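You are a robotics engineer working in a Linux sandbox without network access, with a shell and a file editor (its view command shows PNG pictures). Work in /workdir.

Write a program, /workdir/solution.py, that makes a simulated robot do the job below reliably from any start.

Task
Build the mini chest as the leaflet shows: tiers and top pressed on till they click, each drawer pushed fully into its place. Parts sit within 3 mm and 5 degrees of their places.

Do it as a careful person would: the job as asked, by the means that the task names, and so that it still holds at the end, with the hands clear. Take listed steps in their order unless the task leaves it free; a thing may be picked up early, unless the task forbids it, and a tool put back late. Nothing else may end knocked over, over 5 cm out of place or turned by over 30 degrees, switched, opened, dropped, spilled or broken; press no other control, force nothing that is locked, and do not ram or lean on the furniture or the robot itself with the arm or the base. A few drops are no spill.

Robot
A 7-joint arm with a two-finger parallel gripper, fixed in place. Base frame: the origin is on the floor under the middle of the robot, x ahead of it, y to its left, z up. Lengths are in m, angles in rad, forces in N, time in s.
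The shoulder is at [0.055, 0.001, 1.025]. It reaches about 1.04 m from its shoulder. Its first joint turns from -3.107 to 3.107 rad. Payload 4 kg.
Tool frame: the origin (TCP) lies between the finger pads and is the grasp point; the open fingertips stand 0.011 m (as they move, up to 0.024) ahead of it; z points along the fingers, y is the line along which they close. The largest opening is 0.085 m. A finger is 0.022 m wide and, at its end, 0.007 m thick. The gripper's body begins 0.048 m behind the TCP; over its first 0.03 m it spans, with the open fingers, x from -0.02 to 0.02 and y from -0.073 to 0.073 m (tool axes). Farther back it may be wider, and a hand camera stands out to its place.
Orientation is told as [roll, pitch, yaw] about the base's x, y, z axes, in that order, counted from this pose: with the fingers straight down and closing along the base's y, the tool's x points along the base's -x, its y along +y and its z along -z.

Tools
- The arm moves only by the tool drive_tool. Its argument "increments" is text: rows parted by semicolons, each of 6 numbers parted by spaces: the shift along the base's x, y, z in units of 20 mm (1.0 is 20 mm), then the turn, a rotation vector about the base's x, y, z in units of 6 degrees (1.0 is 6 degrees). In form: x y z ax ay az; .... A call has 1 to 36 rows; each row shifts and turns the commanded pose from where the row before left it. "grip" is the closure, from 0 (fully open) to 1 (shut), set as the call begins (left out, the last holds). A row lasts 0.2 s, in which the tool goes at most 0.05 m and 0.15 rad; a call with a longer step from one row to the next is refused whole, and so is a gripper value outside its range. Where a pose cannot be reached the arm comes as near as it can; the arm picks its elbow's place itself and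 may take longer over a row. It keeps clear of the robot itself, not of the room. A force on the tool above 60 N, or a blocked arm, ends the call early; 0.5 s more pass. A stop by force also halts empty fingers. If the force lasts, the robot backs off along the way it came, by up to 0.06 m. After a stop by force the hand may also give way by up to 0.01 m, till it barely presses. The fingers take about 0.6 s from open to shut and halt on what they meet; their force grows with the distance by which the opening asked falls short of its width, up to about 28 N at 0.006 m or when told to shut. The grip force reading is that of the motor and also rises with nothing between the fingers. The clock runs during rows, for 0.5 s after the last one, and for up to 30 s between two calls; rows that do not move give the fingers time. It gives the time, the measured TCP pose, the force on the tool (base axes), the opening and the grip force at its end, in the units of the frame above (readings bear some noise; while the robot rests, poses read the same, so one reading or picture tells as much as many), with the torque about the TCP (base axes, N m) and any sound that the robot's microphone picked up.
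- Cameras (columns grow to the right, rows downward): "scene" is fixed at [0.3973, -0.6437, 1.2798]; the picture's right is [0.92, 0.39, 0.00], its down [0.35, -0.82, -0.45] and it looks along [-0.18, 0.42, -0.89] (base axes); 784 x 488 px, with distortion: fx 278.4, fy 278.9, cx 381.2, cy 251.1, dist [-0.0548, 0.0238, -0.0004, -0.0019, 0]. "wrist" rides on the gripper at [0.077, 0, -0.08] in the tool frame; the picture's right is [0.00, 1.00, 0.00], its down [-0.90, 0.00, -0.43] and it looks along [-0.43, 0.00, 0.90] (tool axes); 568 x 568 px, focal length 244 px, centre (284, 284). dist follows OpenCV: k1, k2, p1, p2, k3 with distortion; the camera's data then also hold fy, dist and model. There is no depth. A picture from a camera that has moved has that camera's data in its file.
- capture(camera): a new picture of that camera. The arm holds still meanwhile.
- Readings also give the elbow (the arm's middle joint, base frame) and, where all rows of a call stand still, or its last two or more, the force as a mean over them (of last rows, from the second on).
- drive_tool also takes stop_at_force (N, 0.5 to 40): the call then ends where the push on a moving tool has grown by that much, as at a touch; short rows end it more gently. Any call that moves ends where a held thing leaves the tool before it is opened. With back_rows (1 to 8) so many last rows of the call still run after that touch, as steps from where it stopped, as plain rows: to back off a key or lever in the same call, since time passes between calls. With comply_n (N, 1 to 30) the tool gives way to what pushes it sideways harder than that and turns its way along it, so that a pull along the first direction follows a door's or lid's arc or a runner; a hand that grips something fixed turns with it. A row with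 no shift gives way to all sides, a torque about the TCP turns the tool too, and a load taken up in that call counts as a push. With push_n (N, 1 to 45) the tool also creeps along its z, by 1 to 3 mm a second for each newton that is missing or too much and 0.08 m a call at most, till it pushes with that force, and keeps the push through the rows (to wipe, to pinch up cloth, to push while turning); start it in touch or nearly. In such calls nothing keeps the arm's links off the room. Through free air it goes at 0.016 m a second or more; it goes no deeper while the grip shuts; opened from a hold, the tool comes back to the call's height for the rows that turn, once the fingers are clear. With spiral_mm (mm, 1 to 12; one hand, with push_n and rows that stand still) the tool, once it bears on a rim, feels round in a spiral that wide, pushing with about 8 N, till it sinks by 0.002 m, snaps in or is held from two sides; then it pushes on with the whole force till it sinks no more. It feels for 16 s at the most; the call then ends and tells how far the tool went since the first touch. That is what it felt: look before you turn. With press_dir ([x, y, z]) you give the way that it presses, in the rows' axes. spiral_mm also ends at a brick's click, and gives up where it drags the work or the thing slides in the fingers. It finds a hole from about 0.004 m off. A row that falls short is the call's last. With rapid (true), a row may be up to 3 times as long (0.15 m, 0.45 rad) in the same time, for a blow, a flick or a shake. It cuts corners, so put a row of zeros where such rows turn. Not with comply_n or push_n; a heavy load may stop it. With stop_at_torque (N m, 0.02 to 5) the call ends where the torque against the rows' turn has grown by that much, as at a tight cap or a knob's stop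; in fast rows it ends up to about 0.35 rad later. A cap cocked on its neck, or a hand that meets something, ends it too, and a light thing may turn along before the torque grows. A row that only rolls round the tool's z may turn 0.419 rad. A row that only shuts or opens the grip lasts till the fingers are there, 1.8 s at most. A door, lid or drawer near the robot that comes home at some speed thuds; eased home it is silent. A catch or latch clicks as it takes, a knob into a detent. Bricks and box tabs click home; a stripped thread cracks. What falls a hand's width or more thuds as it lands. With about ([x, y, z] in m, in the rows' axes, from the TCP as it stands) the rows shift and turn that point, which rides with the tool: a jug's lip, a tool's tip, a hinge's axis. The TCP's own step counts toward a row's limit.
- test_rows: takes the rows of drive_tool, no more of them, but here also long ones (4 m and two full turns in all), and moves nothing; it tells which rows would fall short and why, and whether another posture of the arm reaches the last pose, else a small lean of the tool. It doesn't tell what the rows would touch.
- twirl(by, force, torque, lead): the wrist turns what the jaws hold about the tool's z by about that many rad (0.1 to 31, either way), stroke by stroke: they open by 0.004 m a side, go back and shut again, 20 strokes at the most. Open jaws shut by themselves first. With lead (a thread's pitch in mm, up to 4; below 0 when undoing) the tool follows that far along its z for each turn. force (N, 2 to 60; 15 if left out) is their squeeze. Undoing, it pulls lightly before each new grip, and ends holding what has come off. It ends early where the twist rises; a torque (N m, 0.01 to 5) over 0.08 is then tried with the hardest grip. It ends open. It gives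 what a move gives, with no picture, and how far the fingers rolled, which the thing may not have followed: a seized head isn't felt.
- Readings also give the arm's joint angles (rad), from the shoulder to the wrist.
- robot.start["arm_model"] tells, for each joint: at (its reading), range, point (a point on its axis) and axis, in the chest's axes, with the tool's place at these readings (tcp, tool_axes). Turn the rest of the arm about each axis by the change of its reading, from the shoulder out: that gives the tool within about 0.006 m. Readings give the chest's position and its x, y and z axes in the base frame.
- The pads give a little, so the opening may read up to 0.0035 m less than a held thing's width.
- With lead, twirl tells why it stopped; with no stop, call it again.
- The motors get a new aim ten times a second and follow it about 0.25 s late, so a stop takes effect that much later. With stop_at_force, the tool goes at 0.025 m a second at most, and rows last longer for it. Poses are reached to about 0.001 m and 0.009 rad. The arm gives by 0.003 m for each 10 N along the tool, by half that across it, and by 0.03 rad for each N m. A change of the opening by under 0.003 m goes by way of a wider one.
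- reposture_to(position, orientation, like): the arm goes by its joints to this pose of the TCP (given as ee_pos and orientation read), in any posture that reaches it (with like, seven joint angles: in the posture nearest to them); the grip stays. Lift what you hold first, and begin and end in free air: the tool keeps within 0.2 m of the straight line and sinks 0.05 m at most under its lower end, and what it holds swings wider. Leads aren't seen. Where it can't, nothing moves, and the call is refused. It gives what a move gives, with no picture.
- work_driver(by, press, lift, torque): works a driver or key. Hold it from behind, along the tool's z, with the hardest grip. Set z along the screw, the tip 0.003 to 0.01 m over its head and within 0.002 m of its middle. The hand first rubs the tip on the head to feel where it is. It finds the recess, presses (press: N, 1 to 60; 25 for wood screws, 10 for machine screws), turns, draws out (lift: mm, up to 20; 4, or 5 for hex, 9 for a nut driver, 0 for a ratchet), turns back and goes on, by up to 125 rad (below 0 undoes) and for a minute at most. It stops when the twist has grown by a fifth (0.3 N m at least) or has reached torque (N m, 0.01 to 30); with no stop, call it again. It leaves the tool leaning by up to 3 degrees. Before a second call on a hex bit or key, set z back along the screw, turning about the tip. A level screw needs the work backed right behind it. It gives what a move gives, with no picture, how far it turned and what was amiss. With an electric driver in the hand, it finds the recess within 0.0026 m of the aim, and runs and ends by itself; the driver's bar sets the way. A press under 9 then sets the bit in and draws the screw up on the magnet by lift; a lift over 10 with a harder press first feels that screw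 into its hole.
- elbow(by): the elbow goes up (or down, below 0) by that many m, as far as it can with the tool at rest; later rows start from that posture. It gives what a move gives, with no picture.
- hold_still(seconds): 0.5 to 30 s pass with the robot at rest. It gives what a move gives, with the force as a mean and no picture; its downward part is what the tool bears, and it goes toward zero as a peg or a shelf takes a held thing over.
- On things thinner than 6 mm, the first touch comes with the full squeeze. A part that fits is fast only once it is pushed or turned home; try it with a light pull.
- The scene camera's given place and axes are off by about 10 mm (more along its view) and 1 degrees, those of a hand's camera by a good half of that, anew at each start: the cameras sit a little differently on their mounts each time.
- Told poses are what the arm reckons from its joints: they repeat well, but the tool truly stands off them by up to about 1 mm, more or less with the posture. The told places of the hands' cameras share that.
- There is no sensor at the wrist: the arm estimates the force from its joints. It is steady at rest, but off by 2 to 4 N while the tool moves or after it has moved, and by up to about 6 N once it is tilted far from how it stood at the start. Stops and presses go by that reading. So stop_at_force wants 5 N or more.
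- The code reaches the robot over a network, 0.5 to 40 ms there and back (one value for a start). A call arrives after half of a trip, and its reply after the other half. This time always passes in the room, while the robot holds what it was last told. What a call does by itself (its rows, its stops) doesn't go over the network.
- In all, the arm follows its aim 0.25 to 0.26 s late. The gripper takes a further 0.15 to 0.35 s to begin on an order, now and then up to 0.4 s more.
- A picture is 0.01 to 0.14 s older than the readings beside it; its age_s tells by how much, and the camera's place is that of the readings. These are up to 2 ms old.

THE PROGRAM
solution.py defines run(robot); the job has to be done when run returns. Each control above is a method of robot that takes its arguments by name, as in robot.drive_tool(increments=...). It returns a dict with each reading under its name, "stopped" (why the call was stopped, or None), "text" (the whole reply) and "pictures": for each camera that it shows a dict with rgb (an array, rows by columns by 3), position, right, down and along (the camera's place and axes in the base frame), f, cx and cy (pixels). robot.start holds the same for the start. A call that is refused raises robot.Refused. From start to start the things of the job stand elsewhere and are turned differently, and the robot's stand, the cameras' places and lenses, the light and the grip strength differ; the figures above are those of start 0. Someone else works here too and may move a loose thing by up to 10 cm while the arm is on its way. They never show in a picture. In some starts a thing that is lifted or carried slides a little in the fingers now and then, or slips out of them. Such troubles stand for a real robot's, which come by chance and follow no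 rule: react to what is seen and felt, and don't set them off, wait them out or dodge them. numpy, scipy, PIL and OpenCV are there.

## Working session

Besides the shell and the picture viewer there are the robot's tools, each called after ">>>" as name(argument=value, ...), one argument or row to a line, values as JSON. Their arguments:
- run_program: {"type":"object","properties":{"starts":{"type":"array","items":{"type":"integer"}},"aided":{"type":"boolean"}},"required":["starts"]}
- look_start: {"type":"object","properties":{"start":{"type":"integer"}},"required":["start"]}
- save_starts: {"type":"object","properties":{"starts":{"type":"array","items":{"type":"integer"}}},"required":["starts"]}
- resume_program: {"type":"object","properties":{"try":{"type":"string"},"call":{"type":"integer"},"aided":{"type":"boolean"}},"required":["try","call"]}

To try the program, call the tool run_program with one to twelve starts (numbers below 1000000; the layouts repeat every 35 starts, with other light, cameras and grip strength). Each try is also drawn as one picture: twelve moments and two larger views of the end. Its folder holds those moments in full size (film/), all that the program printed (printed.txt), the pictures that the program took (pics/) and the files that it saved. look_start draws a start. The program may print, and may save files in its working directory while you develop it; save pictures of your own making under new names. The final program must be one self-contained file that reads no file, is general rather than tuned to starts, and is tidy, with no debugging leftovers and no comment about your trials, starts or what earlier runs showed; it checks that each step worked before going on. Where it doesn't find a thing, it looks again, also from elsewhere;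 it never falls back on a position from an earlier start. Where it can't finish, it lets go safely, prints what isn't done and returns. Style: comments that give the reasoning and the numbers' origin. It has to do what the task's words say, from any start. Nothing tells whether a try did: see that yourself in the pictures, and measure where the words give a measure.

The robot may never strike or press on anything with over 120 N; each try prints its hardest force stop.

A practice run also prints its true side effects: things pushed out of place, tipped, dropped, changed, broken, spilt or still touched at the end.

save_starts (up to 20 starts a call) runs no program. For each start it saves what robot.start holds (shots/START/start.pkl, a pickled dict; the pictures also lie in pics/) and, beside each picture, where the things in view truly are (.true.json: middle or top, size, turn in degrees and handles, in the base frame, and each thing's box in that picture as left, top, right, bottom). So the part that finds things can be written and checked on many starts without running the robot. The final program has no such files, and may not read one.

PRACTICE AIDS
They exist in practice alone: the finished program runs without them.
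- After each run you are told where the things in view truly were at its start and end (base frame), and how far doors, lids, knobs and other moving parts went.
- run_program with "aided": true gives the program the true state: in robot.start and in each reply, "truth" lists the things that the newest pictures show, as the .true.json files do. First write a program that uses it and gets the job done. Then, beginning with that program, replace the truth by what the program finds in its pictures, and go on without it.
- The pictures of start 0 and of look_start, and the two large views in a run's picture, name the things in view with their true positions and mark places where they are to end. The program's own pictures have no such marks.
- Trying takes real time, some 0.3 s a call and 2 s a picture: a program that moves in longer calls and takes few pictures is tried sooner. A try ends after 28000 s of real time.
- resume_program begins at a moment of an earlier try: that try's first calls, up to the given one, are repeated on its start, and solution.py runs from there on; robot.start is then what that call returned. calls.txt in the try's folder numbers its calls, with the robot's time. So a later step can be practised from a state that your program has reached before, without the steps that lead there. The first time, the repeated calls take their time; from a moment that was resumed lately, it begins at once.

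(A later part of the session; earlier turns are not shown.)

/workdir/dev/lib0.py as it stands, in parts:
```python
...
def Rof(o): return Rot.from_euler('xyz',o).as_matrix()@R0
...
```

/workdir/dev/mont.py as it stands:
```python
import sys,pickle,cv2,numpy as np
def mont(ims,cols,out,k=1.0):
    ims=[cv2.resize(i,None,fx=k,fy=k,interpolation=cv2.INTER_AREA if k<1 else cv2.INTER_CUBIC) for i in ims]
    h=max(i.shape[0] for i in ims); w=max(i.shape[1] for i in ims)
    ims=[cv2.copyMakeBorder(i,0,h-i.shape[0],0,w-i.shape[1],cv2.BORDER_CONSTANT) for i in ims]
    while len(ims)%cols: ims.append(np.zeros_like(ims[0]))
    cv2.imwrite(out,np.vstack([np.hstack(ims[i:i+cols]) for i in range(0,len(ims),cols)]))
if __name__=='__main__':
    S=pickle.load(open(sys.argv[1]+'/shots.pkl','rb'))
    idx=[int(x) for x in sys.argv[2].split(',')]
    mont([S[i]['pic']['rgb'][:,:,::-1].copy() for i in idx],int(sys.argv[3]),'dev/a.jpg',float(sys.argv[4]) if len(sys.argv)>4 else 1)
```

View /workdir/dev/a.jpg

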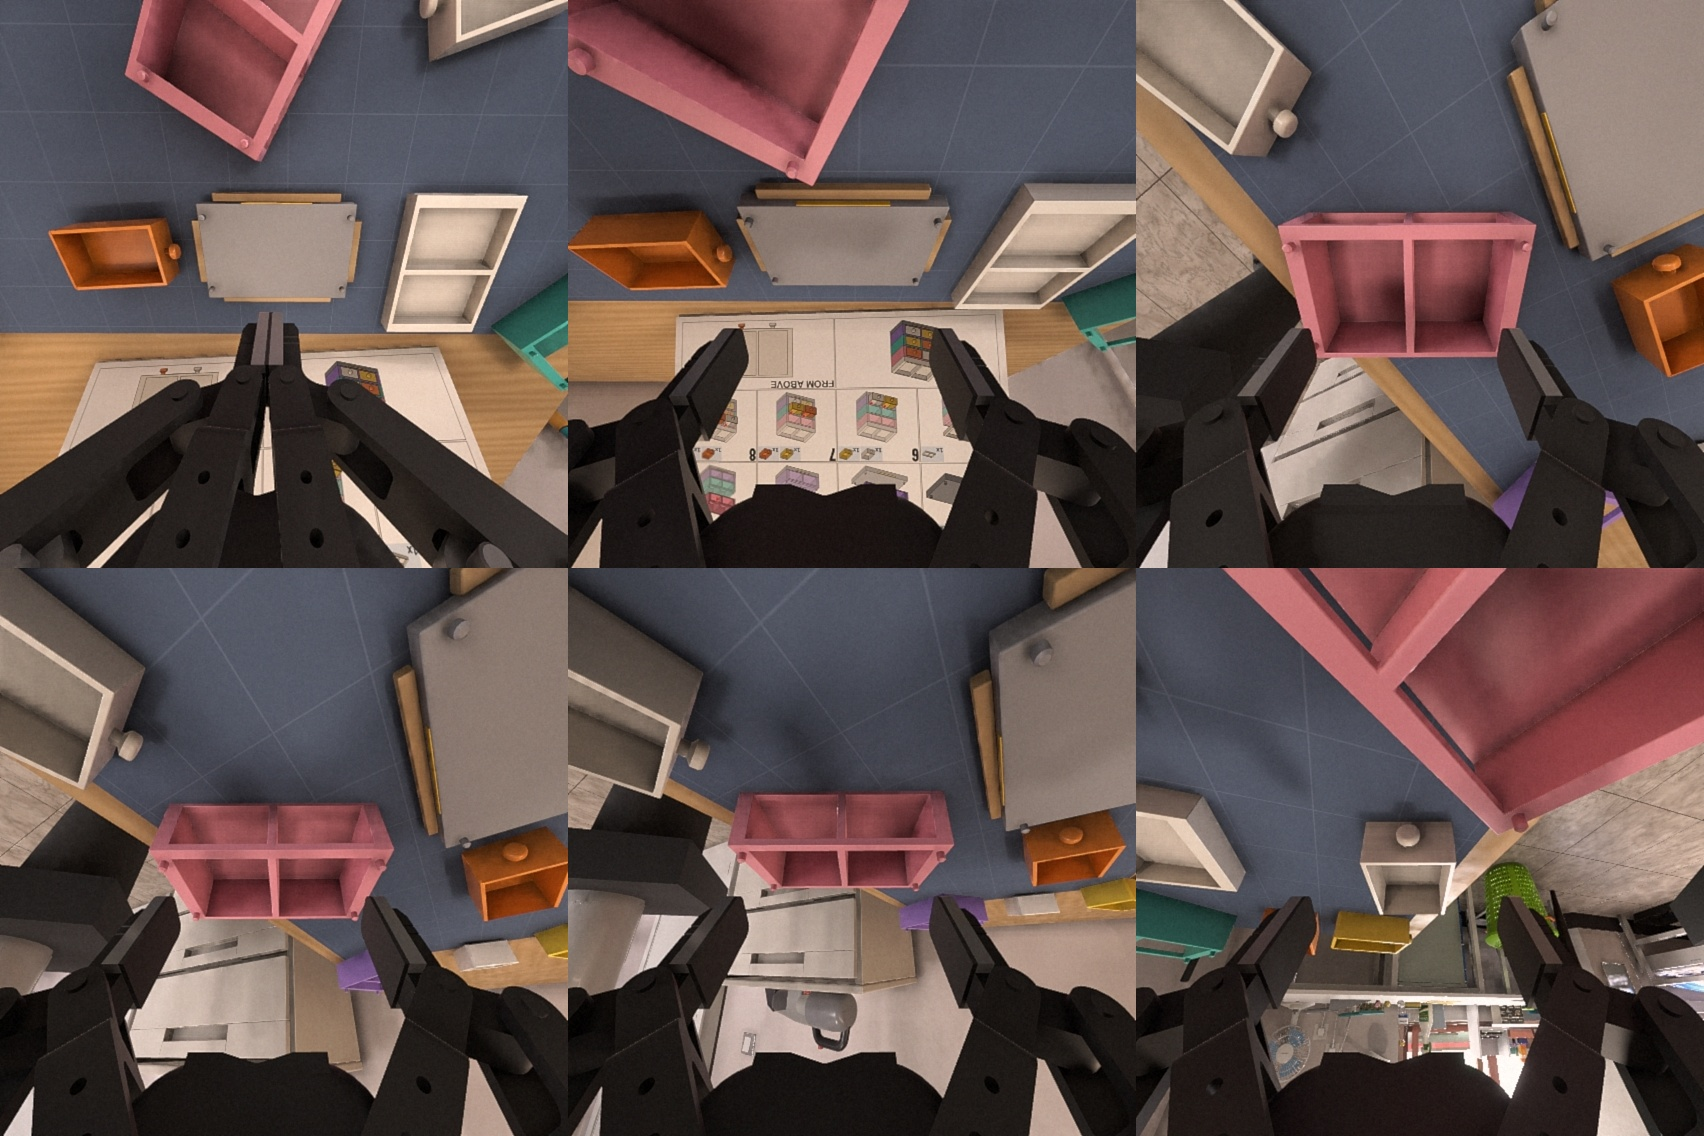

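```bash
cd /workdir; python3 - <<'E'
import pickle,numpy as np,cv2,sys
sys.path.insert(0,'dev')
from lib0 import *
from mont import mont
ims=[]
for s in range(35):
    d=pickle.load(open(f'shots/{s}/start.pkl','rb')); p=d['pictures']['wrist']
    R=Rof(d['orientation']); t=np.array(d['ee_pos'])
    if s<8: print(s,np.round(R.T@(p['position']-t),4),np.round(R.T@p['along'],3),np.round(R.T@p['right'],3),p['cx'],p['cy'],p.get('dist'))
    ims.append(p['rgb'][:,:,::-1].copy())
mont(ims[:20],5,'dev/a.jpg',.55)
E
cat > dev/vis0.py <<'E'
import numpy as np, cv2
from scipy.spatial.transform import Rotation as Rot
def pose(R=np.eye(3),t=(0,0,0)):
    T=np.eye(4); T[:3,:3]=R; T[:3,3]=t; return T
def tw(x): return pose(Rot.from_rotvec(x[3:6]).as_matrix(),x[:3])
def inv(T): return pose(T[:3,:3].T,-T[:3,:3].T@T[:3,3])
def ap(T,p): return p@T[:3,:3].T+T[:3,3]
def camT(p):
    R=np.array([p['right'],p['down'],p['along']]).T
    return pose(Rot.from_matrix(R).as_matrix(),p['position'])
def inside(B,p): return ((p[:,None]>B[None,:,0])&(p[:,None]<B[None,:,1])).all(2).any(1)
def samples(B,step=.003):
    """returns box index, axis, corner bits, fraction"""
    out=[]
    for bi,b in enumerate(B):
        for ax in range(3):
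            u,v=[k for k in range(3) if k!=ax]
            n=max(1,int((b[1,ax]-b[0,ax])/step))
            for i in (0,1):
                for j in (0,1):
                    for k in range(n):
                        f=np.zeros(3); f[ax]=(k+.5)/n; f[u]=i; f[v]=j
                        out.append((bi,ax,*f))
    S=np.array(out); P=pts(B,S); ax=S[:,1].astype(int)
    E=np.eye(3); U=E[(ax+1)%3]*1e-4; V=E[(ax+2)%3]*1e-4
    occ=sum(inside(B,P+a*U+b*V).astype(int) for a in(-1,1) for b in(-1,1))
    S=S[occ%2==1]; 
    return S,occ[occ%2==1]
def pts(B,S):
    b=B[S[:,0].astype(int)]; return b[:,0]+(b[:,1]-b[:,0])*S[:,2:5]
def hidden(B,P,c):
    d=c-P; d=np.where(np.abs(d)<1e-9,1e-9,d)
    t0=(B[None,:,0]+1e-4-P[:,None])/d[:,None]; t1=(B[None,:,1]-1e-4-P[:,None])/d[:,None]
    a=np.minimum(t0,t1).max(2); b=np.maximum(t0,t1).min(2)
    return ((a<b)&(b>0)&(a<1)).any(1)
def proj(Pc,f=243.6): return Pc[:,:2]/Pc[:,2:]*f+283.5
def search(img,uv,n,rng):
    s=np.arange(-rng-1,rng+1.01,.5); t=np.c_[-n[:,1],n[:,0]]
    acc=0
    for k in(-1.5,-.5,.5,1.5):
        q=(uv+k*t)[:,None]+s[None,:,None]*n[:,None]
        acc=acc+cv2.remap(img,q[...,0].astype('f4'),q[...,1].astype('f4'),cv2.INTER_CUBIC,borderMode=cv2.BORDER_REPLICATE)/4
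    g=np.linalg.norm(acc[:,2:]-acc[:,:-2],axis=2); s=s[1:-1]
    pk=(g[:,1:-1]>g[:,:-2])&(g[:,1:-1]>=g[:,2:])
    off=.25*(g[:,:-2]-g[:,2:])/np.minimum(g[:,:-2]-2*g[:,1:-1]+g[:,2:],-1e-6)
    return s[1:-1]+off,g[:,1:-1]*pk
E
cat > dev/geo.py <<'E'
import sys,pickle; sys.path.insert(0,'dev')
from vis0 import *
from mont import mont
from scipy.optimize import least_squares
S=pickle.load(open('runs/005_start1/shots.pkl','rb'))[4:]
mm=lambda L:np.array(L,float).reshape(-1,3,2).transpose(0,2,1)/1000
def tier(d):
    W,Dp,H,side,div,back,fl,rd,rh=d
    return mm([[-W,-W+side,-Dp,Dp,0,H],[W-side,W,-Dp,Dp,0,H],[-div,div,-Dp,Dp,0,H],[-W,W,Dp-back,Dp,0,H],[-W,W,-Dp,Dp,0,fl],[-W,W,-Dp,-Dp+rd,H-rh,H]])
def drawer(d):
    W,L,H,s,fr,bk,fl=d
    return mm([[-W,-W+s,-L,L,0,H],[W-s,W,-L,L,0,H],[-W,W,-L,-L+fr,0,H],[-W,W,L-bk,L,0,H],[-W,W,-L,L,0,fl]])
def top(d):
    W,Dp,H,side,div,back,fr,fl=d
    return mm([[-W,-W+side,-Dp,Dp,0,H],[W-side,W,-Dp,Dp,0,H],[-div,div,-Dp,Dp,0,H],[-W,W,Dp-back,Dp,0,H],[-W,W,-Dp,Dp,0,fl],[-W,W,-Dp,-Dp+fr,0,H]])
def plinth(d):
    W,Dp,H=d
    return mm([[-W,W,-Dp,Dp,0,H]])
Z=lambda a,t:pose(Rot.from_euler('z',np.radians(a)).as_matrix(),t)
O={'plinth':[plinth,[68,45,14],Z(-135,[.456,-.406,.729])],
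   'pink':[tier,[68,45,40,10,2,3,3,6,4],Z(104,[.332,-.307,.729])],
   'white':[drawer,[27,43,30,2.5,3,2.5,2.5],Z(-28,[.427,-.183,.729])@pose(t=[0,.005,0])],
   'top':[top,[68,45,18,10,2,3,3,3],Z(-45,[.58,-.304,.729])]}
imgs=[cv2.GaussianBlur(s['pic']['rgb'].astype('f4'),(0,0),.6) for s in S]
masks=[cv2.dilate(cv2.morphologyEx((s['pic']['rgb'].max(2)<48).astype('u1'),cv2.MORPH_OPEN,np.ones((5,5))),np.ones((25,25))) for s in S]
for m in masks: m[:290]=0
cams=[camT(s['pic']) for s in S]
names=list(O)
x0=np.r_[[.006,0,0,0,0,0,0,0,0],np.zeros(3*4),np.concatenate([O[n][1] for n in names]),np.zeros(6*len(S))]
def unpack(x):
    H=tw(x[:6]); f=243.6+x[6]; k=21; R={}
    for i,n in enumerate(names):
        p=x[9+3*i:12+3*i]; m=len(O[n][1]); R[n]=(O[n][0](x[k:k+m]),O[n][2]@tw([p[0],p[1],0,0,0,p[2]]),x[k:k+m]); k+=m
    return H,f,R,x[k:].reshape(-1,6)
def collect(x,rng,draw=False):
    H,f,R,E=unpack(x); M=[]; out=[]
    for vi,s in enumerate(S):
        C=cams[vi]@H@tw(E[vi]); im=cv2.resize(s['pic']['rgb'][:,:,::-1],None,fx=2,fy=2) if draw else None
        for n in names:
            if s['tag']!=n and not (n=='plinth' and s['tag']=='grip'): continue
            B,T,_=R[n]; Sm,occ=samples(B,.002); P=pts(B,Sm); A=inv(C)@T
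            ok=~hidden(B,P,inv(A)[:3,3])
            if n=='plinth': ok&=P[:,2]>.005
            else: ok&=~((occ==3)&False)
            Sm=Sm[ok];P=P[ok]; uv=proj(ap(A,P),f)+x[7:9]; t=proj(ap(A,P+1e-4*np.eye(3)[Sm[:,1].astype(int)]),f)+x[7:9]-uv
            t/=np.linalg.norm(t,axis=1)[:,None]; nn=np.c_[-t[:,1],t[:,0]]
            ok=(uv>5).all(1)&(uv<562).all(1); ok[ok]=masks[vi][uv[ok,1].astype(int),uv[ok,0].astype(int)]==0
            Sm,uv,nn=Sm[ok],uv[ok],nn[ok]
            o,g=search(imgs[vi],uv,nn,rng); sc=np.sqrt(g)*np.exp(-.5*(o/(rng*.6))**2); j=sc.argmax(1); i=np.arange(len(j)); ok=g[i,j]>5
            q=uv+o[i,j][:,None]*nn
            M.append((vi,n,Sm[ok],q[ok],nn[ok]))
            if draw:
                for u,d,k in zip(uv,o[i,j],ok): cv2.circle(im,tuple(((u*2+.5)*16).astype(int)),12,(0,255,0) if k and abs(d)<.5 else (0,255,255) if k else (255,0,0),-1,cv2.LINE_AA,4)
        out.append(im)
    return out if draw else M
def res(x,M,free):
    H,f,R,E=unpack(x); r=[]
    for vi,n,Sm,q,nn in M:
        B,T,_=R[n]; r.append(((proj(ap(inv(cams[vi]@H@tw(E[vi]))@T,pts(B,Sm)),f)+x[7:9]-q)*nn).sum(1))
    w=np.r_[[100]*3,[50]*3,[free*.3+1e3*(1-free)]*3,[1000,1000,100]*4,[.3*free+30*(1-free)]*(len(x)-21-E.size),[4000,4000,4000,1500,1500,1500]*len(S)]
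    return np.concatenate(r),(x-x0)*w
x=x0.copy()
for rng,free in [(10,0),(6,0),(4,0),(4,1),(3,1),(2,1),(2,1)]:
    M=collect(x,rng)
    for it in range(3):
        r,p=res(x,M,free); w=1/np.sqrt(1+(r/(rng*.15))**2); w=np.r_[w,np.ones(len(p))]
        F=np.r_[r,p]; J=np.array([(np.concatenate(res(x+1e-5*e,M,free))-F)/1e-5 for e in np.eye(len(x))]).T
        x=x-np.linalg.lstsq(J*w[:,None],F*w,rcond=None)[0]
    print(rng,np.median(np.abs(r)),np.round(x[:3]*1000,2),np.round(np.degrees(x[3:6]),2),np.round(x[6:9],2))
H,f,R,E=unpack(x)
for n in names: print(n,np.round(R[n][2],2),np.round(R[n][1][:3,3],4))
print(np.round(E*1000,1)[:8])
pickle.dump((x,H,f,R,E),open('dev/geo.pkl','wb'))
ims=collect(x,2,True)
mont([ims[i][280:800,230:900] for i in (1,9,10,11,13,14,18,20,21)],3,'dev/b.jpg',.85)
E
python3 dev/geo.py
```

```text
0 [ 0.0765  0.0007 -0.0792] [-0.431 -0.001  0.902] [0.    1.    0.001] 284.0 284.0 None
1 [ 0.0762 -0.     -0.079 ] [-0.43  -0.001  0.903] [-0.001  1.     0.   ] 284.0 284.0 None
2 [ 0.0765  0.001  -0.0792] [-0.43  -0.001  0.903] [-0.001  1.     0.001] 284.0 284.0 None
3 [ 0.0767  0.001  -0.0793] [-0.43  -0.001  0.903] [-0.     1.     0.001] 284.0 284.0 None
4 [ 0.0776 -0.0003 -0.0791] [-0.43   0.002  0.903] [ 0.002  1.    -0.001] 284.0 284.0 None
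5 [ 0.0769 -0.0007 -0.0792] [-0.428 -0.     0.904] [-0.  1.  0.] 284.0 284.0 None
6 [ 0.0764 -0.0002 -0.0793] [-0.43  -0.001  0.903] [-0.003  1.    -0.   ] 284.0 284.0 None
7 [ 0.0773  0.0008 -0.0793] [-0.429  0.     0.903] [ 0.  1. -0.] 284.0 284.0 None
10 1.3506318325705795 [ 5.18 -1.66  1.54] [-1.07  0.36 -0.25] [0. 0. 0.]
6 0.6396562552164407 [ 5.58 -0.45  1.66] [-0.91  0.27 -0.29] [ 0. -0.  0.]
4 0.3853767433261898 [5.93 0.66 1.67] [-0.63  0.17 -0.24] [ 0. -0. -0.]
4 0.20991543292513132 [5.65 1.2  3.05] [-0.62  0.3  -0.08] [2.6  0.36 1.52]
3 0.17557984485699388 [5.76 1.43 2.57] [-0.66  0.3  -0.02] [3.15 0.46 2.1 ]
2 0.16646746185531505 [5.83 1.58 2.26] [-0.66  0.27 -0.03] [3.16 0.38 2.23]
2 0.1614915373146094 [5.84 1.64 2.25] [-0.63  0.26 -0.04] [3.01 0.34 2.18]
plinth [67.83 44.93 10.86] [ 0.4567 -0.4062  0.729 ]
pink [68.12 45.24 37.53  9.92  2.54  4.07  0.21  7.92  0.1 ] [ 0.3321 -0.3071  0.729 ]
white [26.84 41.78 29.58  2.89  2.9   1.87  2.5 ] [ 0.4304 -0.1795  0.729 ]
top [66.77 43.55 17.82  9.69  2.46  3.38  2.53  3.  ] [ 0.5809 -0.304   0.729 ]
[[-0.   0.  -0.1  0.  -0.1  0.1]
 [ 0.   0.1 -0.2 -0.2  0.  -0. ]
 [-0.1  0.2  0.1 -0.3 -0.1 -0. ]
 [ 0.   0.1  0.2 -0.1  0.  -0. ]
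 [ 0.2  0.2  0.1 -0.2  0.3  0. ]
 [-0.   0.3  0.2 -0.3  0.  -0.1]
 [-0.  -0.3 -0.2  0.4 -0.  -0.1]
 [-0.1 -0.4 -0.1  0.1 -0.2 -0. ]]
```

View /workdir/dev/a.jpg

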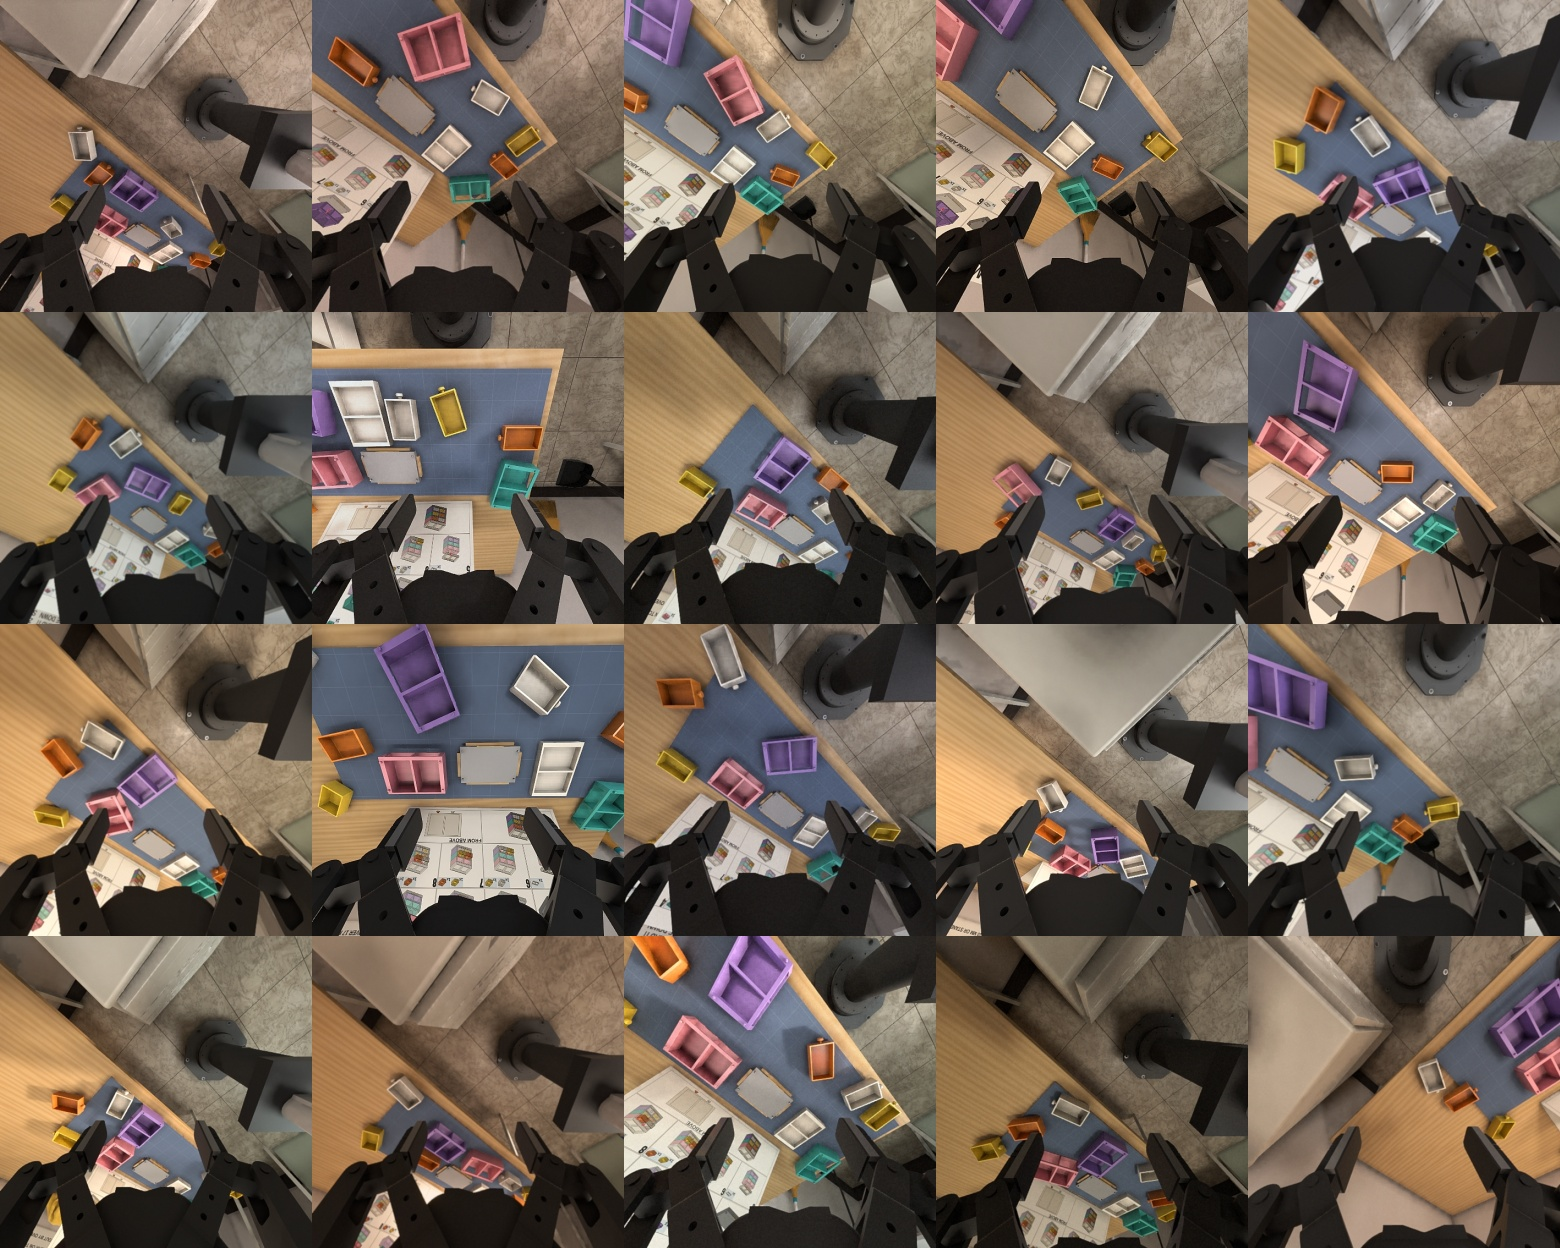

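View /workdir/dev/b.jpg

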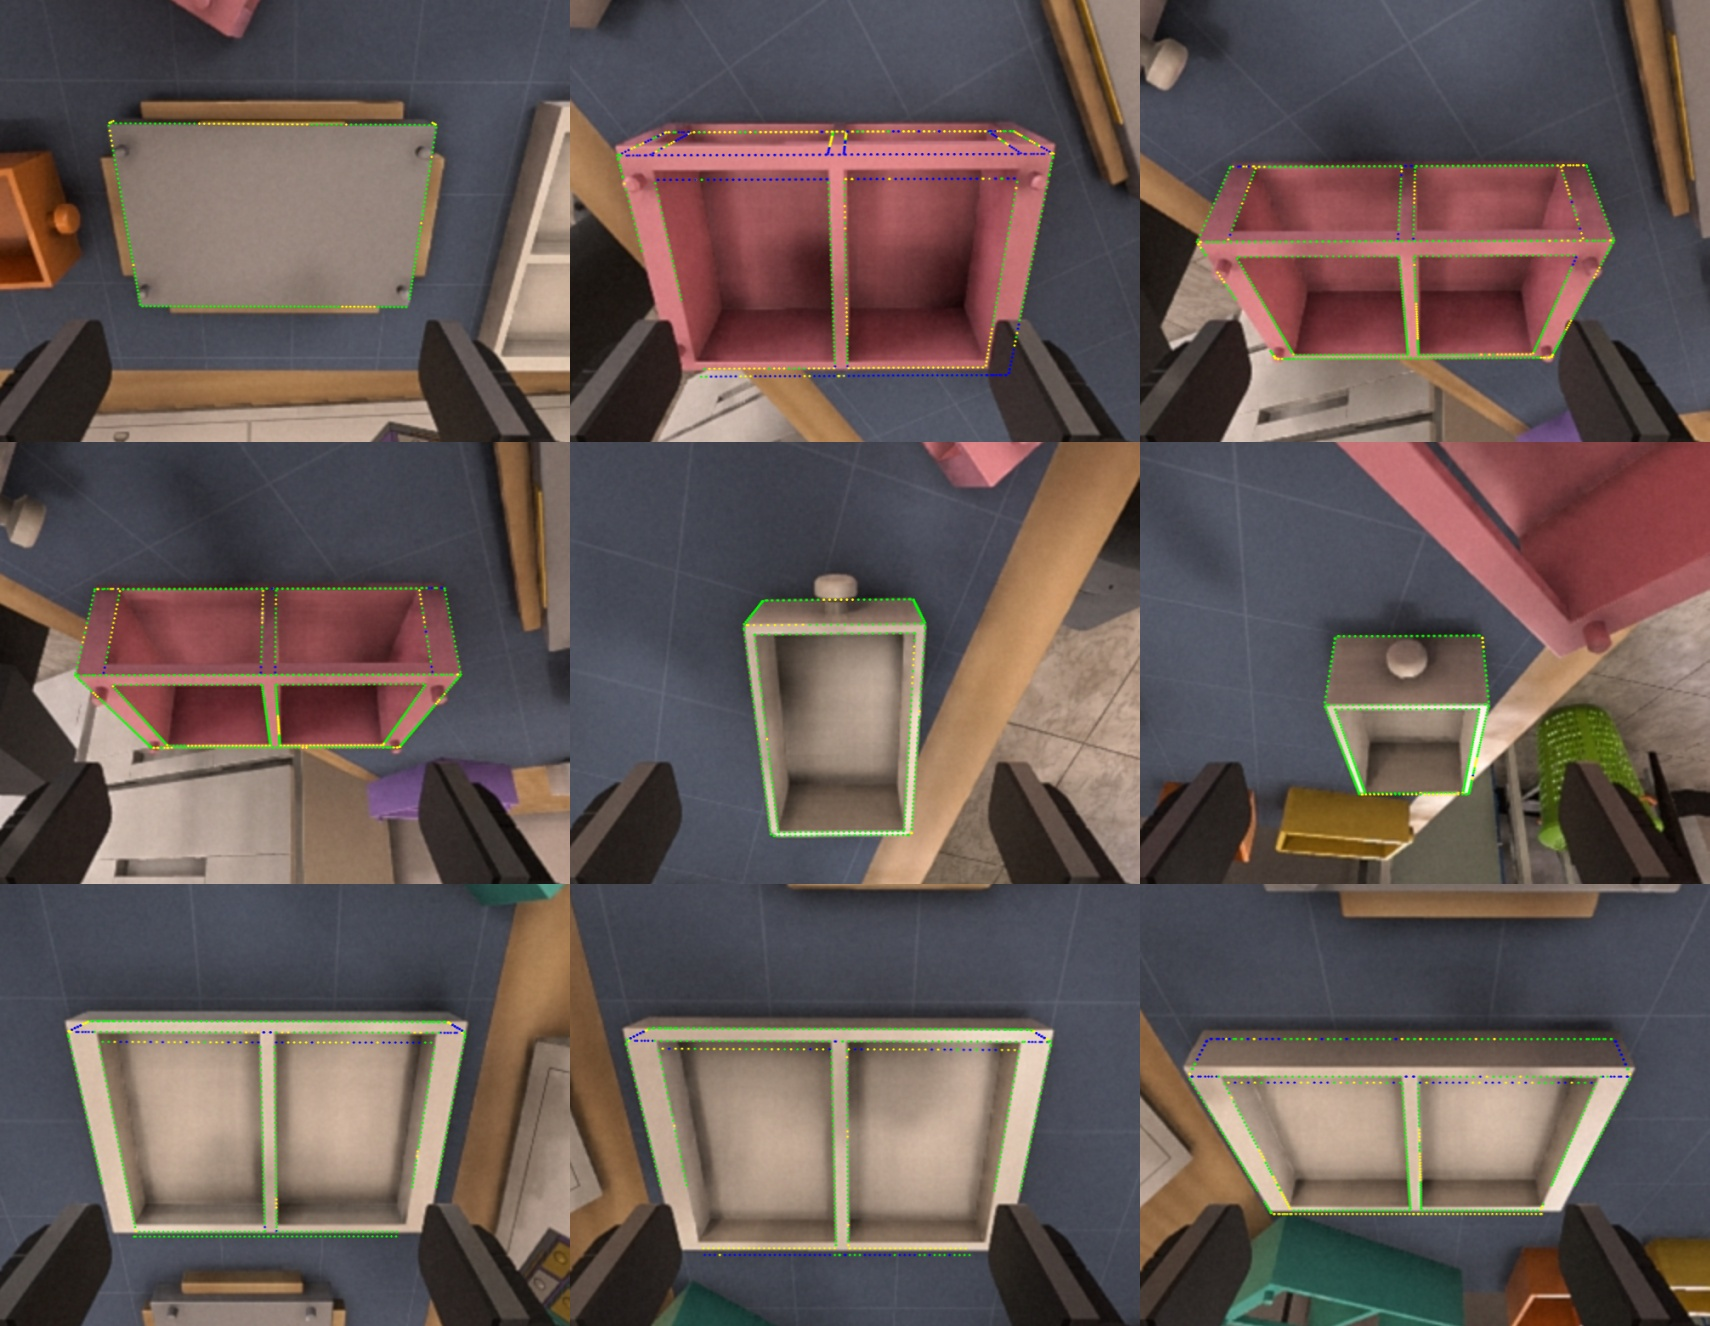

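```bash
cd /workdir; python3 - <<'E'
import re
s=open('dev/geo.py').read()
s=s.replace("x=x0.copy()\n","""x=x0.copy()
best=[]
def score(x):
    H,f,R,E=unpack(x); tot=0
    for vi,s in enumerate(S):
        if s['tag'] not in ('top','pink','plinth'): continue
        B,T,_=R[s['tag']]; 
        if vi not in cache:
            Sm,occ=samples(B,.006); P=pts(B,Sm); ok=~hidden(B,P,(inv(T)@cams[vi])[:3,3])&(P[:,2]>.005); cache[vi]=P[ok]
        uv=np.clip(proj(ap(inv(cams[vi]@H)@T,cache[vi]),f),0,567).round().astype(int)
        tot+=G[vi][uv[:,1],uv[:,0]].mean()
    return tot
cache={}
G=[]
for im in imgs:
    g=np.sqrt((cv2.Sobel(im,-1,1,0)**2+cv2.Sobel(im,-1,0,1)**2).sum(2))/4; G.append(cv2.GaussianBlur(g/(g+25),(0,0),1))
sd=np.r_[.003,.005,.004,.015,.008,.008]; mu=x[:6].copy(); rg=np.random.default_rng(0); C=np.diag(sd**2)
for it in range(8):
    c=rg.multivariate_normal(mu,C,400); sc=np.array([score(np.r_[k,x[6:]]) for k in c]); e=c[np.argsort(-sc)[:40]]; mu=e.mean(0); C=np.cov(e.T); print(sc.max(),np.round(mu*1000,1))
x[:6]=mu
""").replace("[(10,0),(6,0),(4,0),(4,1),(3,1),(2,1),(2,1)]","[(3,0),(3,0),(3,1),(3,1),(2,1),(2,1)]")
s=s.replace("[68,45,40,10,2,3,3,6,4]","[68,45,40,10,2.5,4,3,8,4]").replace("[27,43,30,2.5,3,2.5,2.5]","[27,42,30,3,3,3,3]").replace("[68,45,18,10,2,3,3,3]","[68,45,18,10,2.5,4,4,4]").replace("[0,.005,0]","[0,.006,0]")
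s=s.replace("[free*.3+1e3*(1-free)]*3","[1e3,1e3,1e3]").replace(".3*free+30*(1-free)","1.5*free+30*(1-free)").replace("max(2)<48","max(2)<62")
open('dev/geo.py','w').write(s)
E
python3 dev/geo.py
```

```text
8.569092 [ 5.7  1.8  1.2 -7.2  0.1 -0.6]
9.404794 [ 6.5  2.3  2.2 -6.4  0.  -3.2]
9.435081 [ 6.3  3.7  2.5  0.1  1.2 -3. ]
9.530969 [ 6.2  3.9  2.5  0.6  1.4 -1.7]
9.5600195 [ 6.3  3.9  2.5  0.2  0.7 -0.6]
9.569009 [ 6.4  3.8  2.6 -0.5  0.4 -0.4]
9.574072 [ 6.3  3.8  2.6 -0.6  0.6  0. ]
9.574129 [ 6.3  3.8  2.6 -0.6  0.5  0. ]
3 0.2052092438617153 [5.56 3.29 2.68] [-0.11  0.26 -0.02] [-0.  0. -0.]
3 0.15886923417400456 [5.52 3.15 2.65] [-0.15  0.27 -0.03] [-0.  0. -0.]
3 0.14070141748800624 [5.64 2.78 2.76] [-0.22  0.24  0.  ] [ 0.  0. -0.]
3 0.13543186932789703 [5.65 2.76 2.73] [-0.22  0.23  0.01] [ 0.  0. -0.]
2 0.12675206428729163 [5.69 2.75 2.76] [-0.23  0.22 -0.  ] [ 0.  0. -0.]
2 0.1253170789359029 [5.69 2.75 2.77] [-0.23  0.22 -0.01] [ 0.  0. -0.]
plinth [67.71 44.94 13.57] [ 0.4566 -0.4061  0.729 ]
pink [68.02 45.13 39.73  9.88  2.52  4.07  2.54  7.91  4.53] [ 0.333  -0.3068  0.729 ]
white [27.04 42.44 30.11  2.88  3.    2.65  3.  ] [ 0.4305 -0.1783  0.729 ]
top [67.97 45.12 17.61  9.87  2.5   3.99  3.96  4.  ] [ 0.5804 -0.3039  0.729 ]
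[[-0.  -0.2 -0.   0.4 -0.1  0.1]
 [ 0.1 -0.  -0.1  0.   0.1  0. ]
 [-0.1  0.   0.  -0.  -0.1 -0. ]
 [ 0.   0.   0.1  0.   0.  -0.1]
 [ 0.1  0.   0.   0.   0.2  0. ]
 [ 0.  -0.   0.   0.   0.  -0.1]
 [-0.1  0.1  0.  -0.2 -0.1  0. ]
 [-0.  -0.1 -0.1 -0.   0.1 -0.1]]
```

View /workdir/dev/b.jpg

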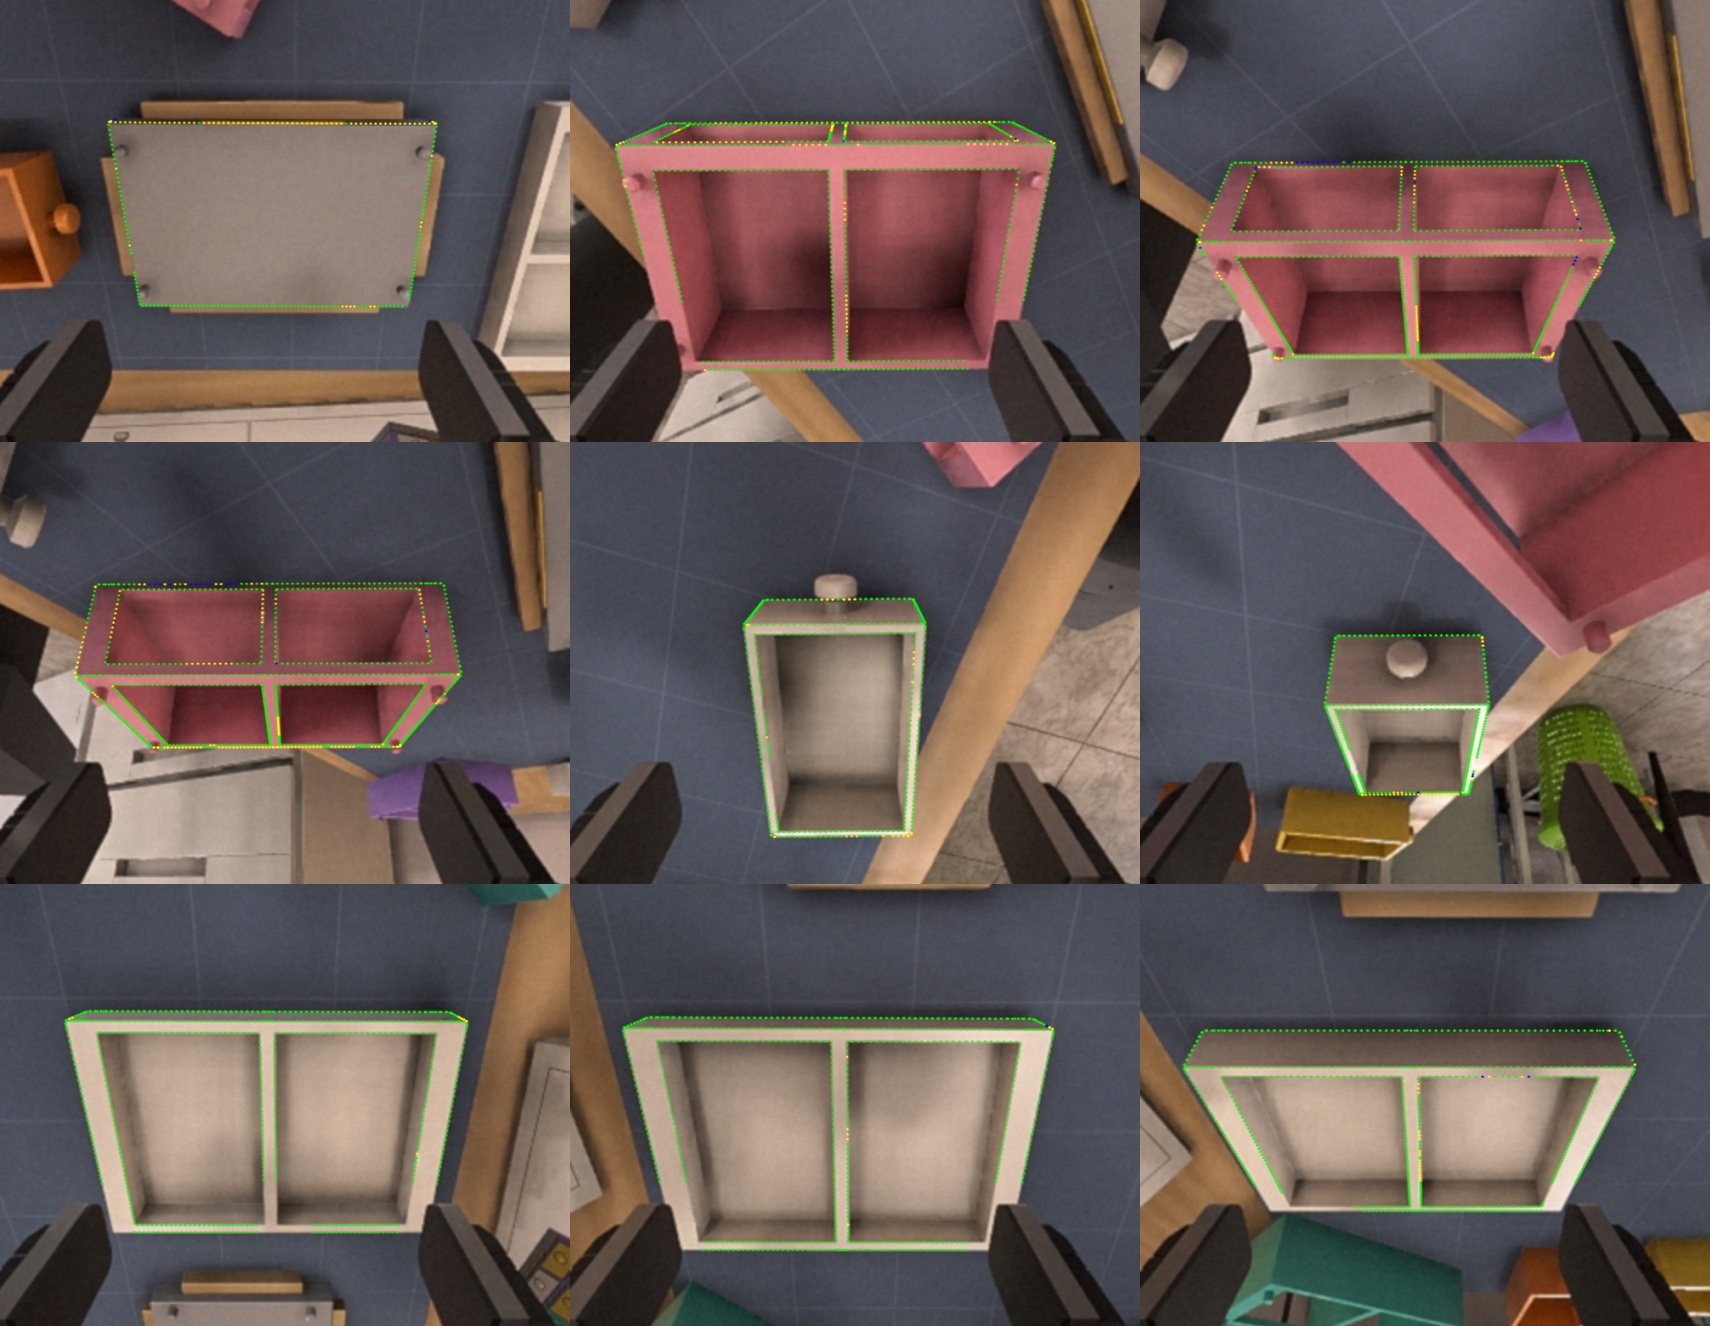

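```bash
cd /workdir; cat > dev/rect.py <<'E'
import sys,pickle; sys.path.insert(0,'dev')
from vis0 import *
from mont import mont
S=pickle.load(open('runs/005_start1/shots.pkl','rb'))[4:]
x,H,f,R,E=pickle.load(open('dev/geo.pkl','rb'))
def rect(vi,n,o,U,V,w=80,h=56,k=5):
    u,v=np.meshgrid(np.arange(-w*k,w*k)/k,-np.arange(-h*k,h*k)/k)
    P=(np.array(o)+u.reshape(-1,1)*U+v.reshape(-1,1)*V)/1000
    uv=proj(ap(inv(camT(S[vi]['pic'])@H@tw(E[vi]))@R[n][1],P),f).astype('f4')
    im=cv2.remap(S[vi]['pic']['rgb'][:,:,::-1].copy(),uv[:,0].reshape(u.shape),uv[:,1].reshape(u.shape),cv2.INTER_CUBIC)
    im=cv2.convertScaleAbs(im,alpha=1.2)
    for a in range(-w,w,10):
        for b in range(-50,h,10): cv2.drawMarker(im,((a+w)*k,(h-b)*k),(0,255,0) if a and b else (0,0,255),cv2.MARKER_CROSS,5)
    return im
X,Y,Z=np.eye(3)
mont([rect(1,'plinth',[0,0,20],X,Y),rect(3,'plinth',[0,0,20],X,Y),rect(8,'pink',[0,0,46],X,Y),rect(20,'top',[0,0,4],X,Y),rect(13,'white',[0,0,15],Y,-X),rect(14,'white',[0,-53.5,0],X,Z)],2,'dev/a.jpg')
E
python3 dev/rect.py
```

```text
(no output)
```

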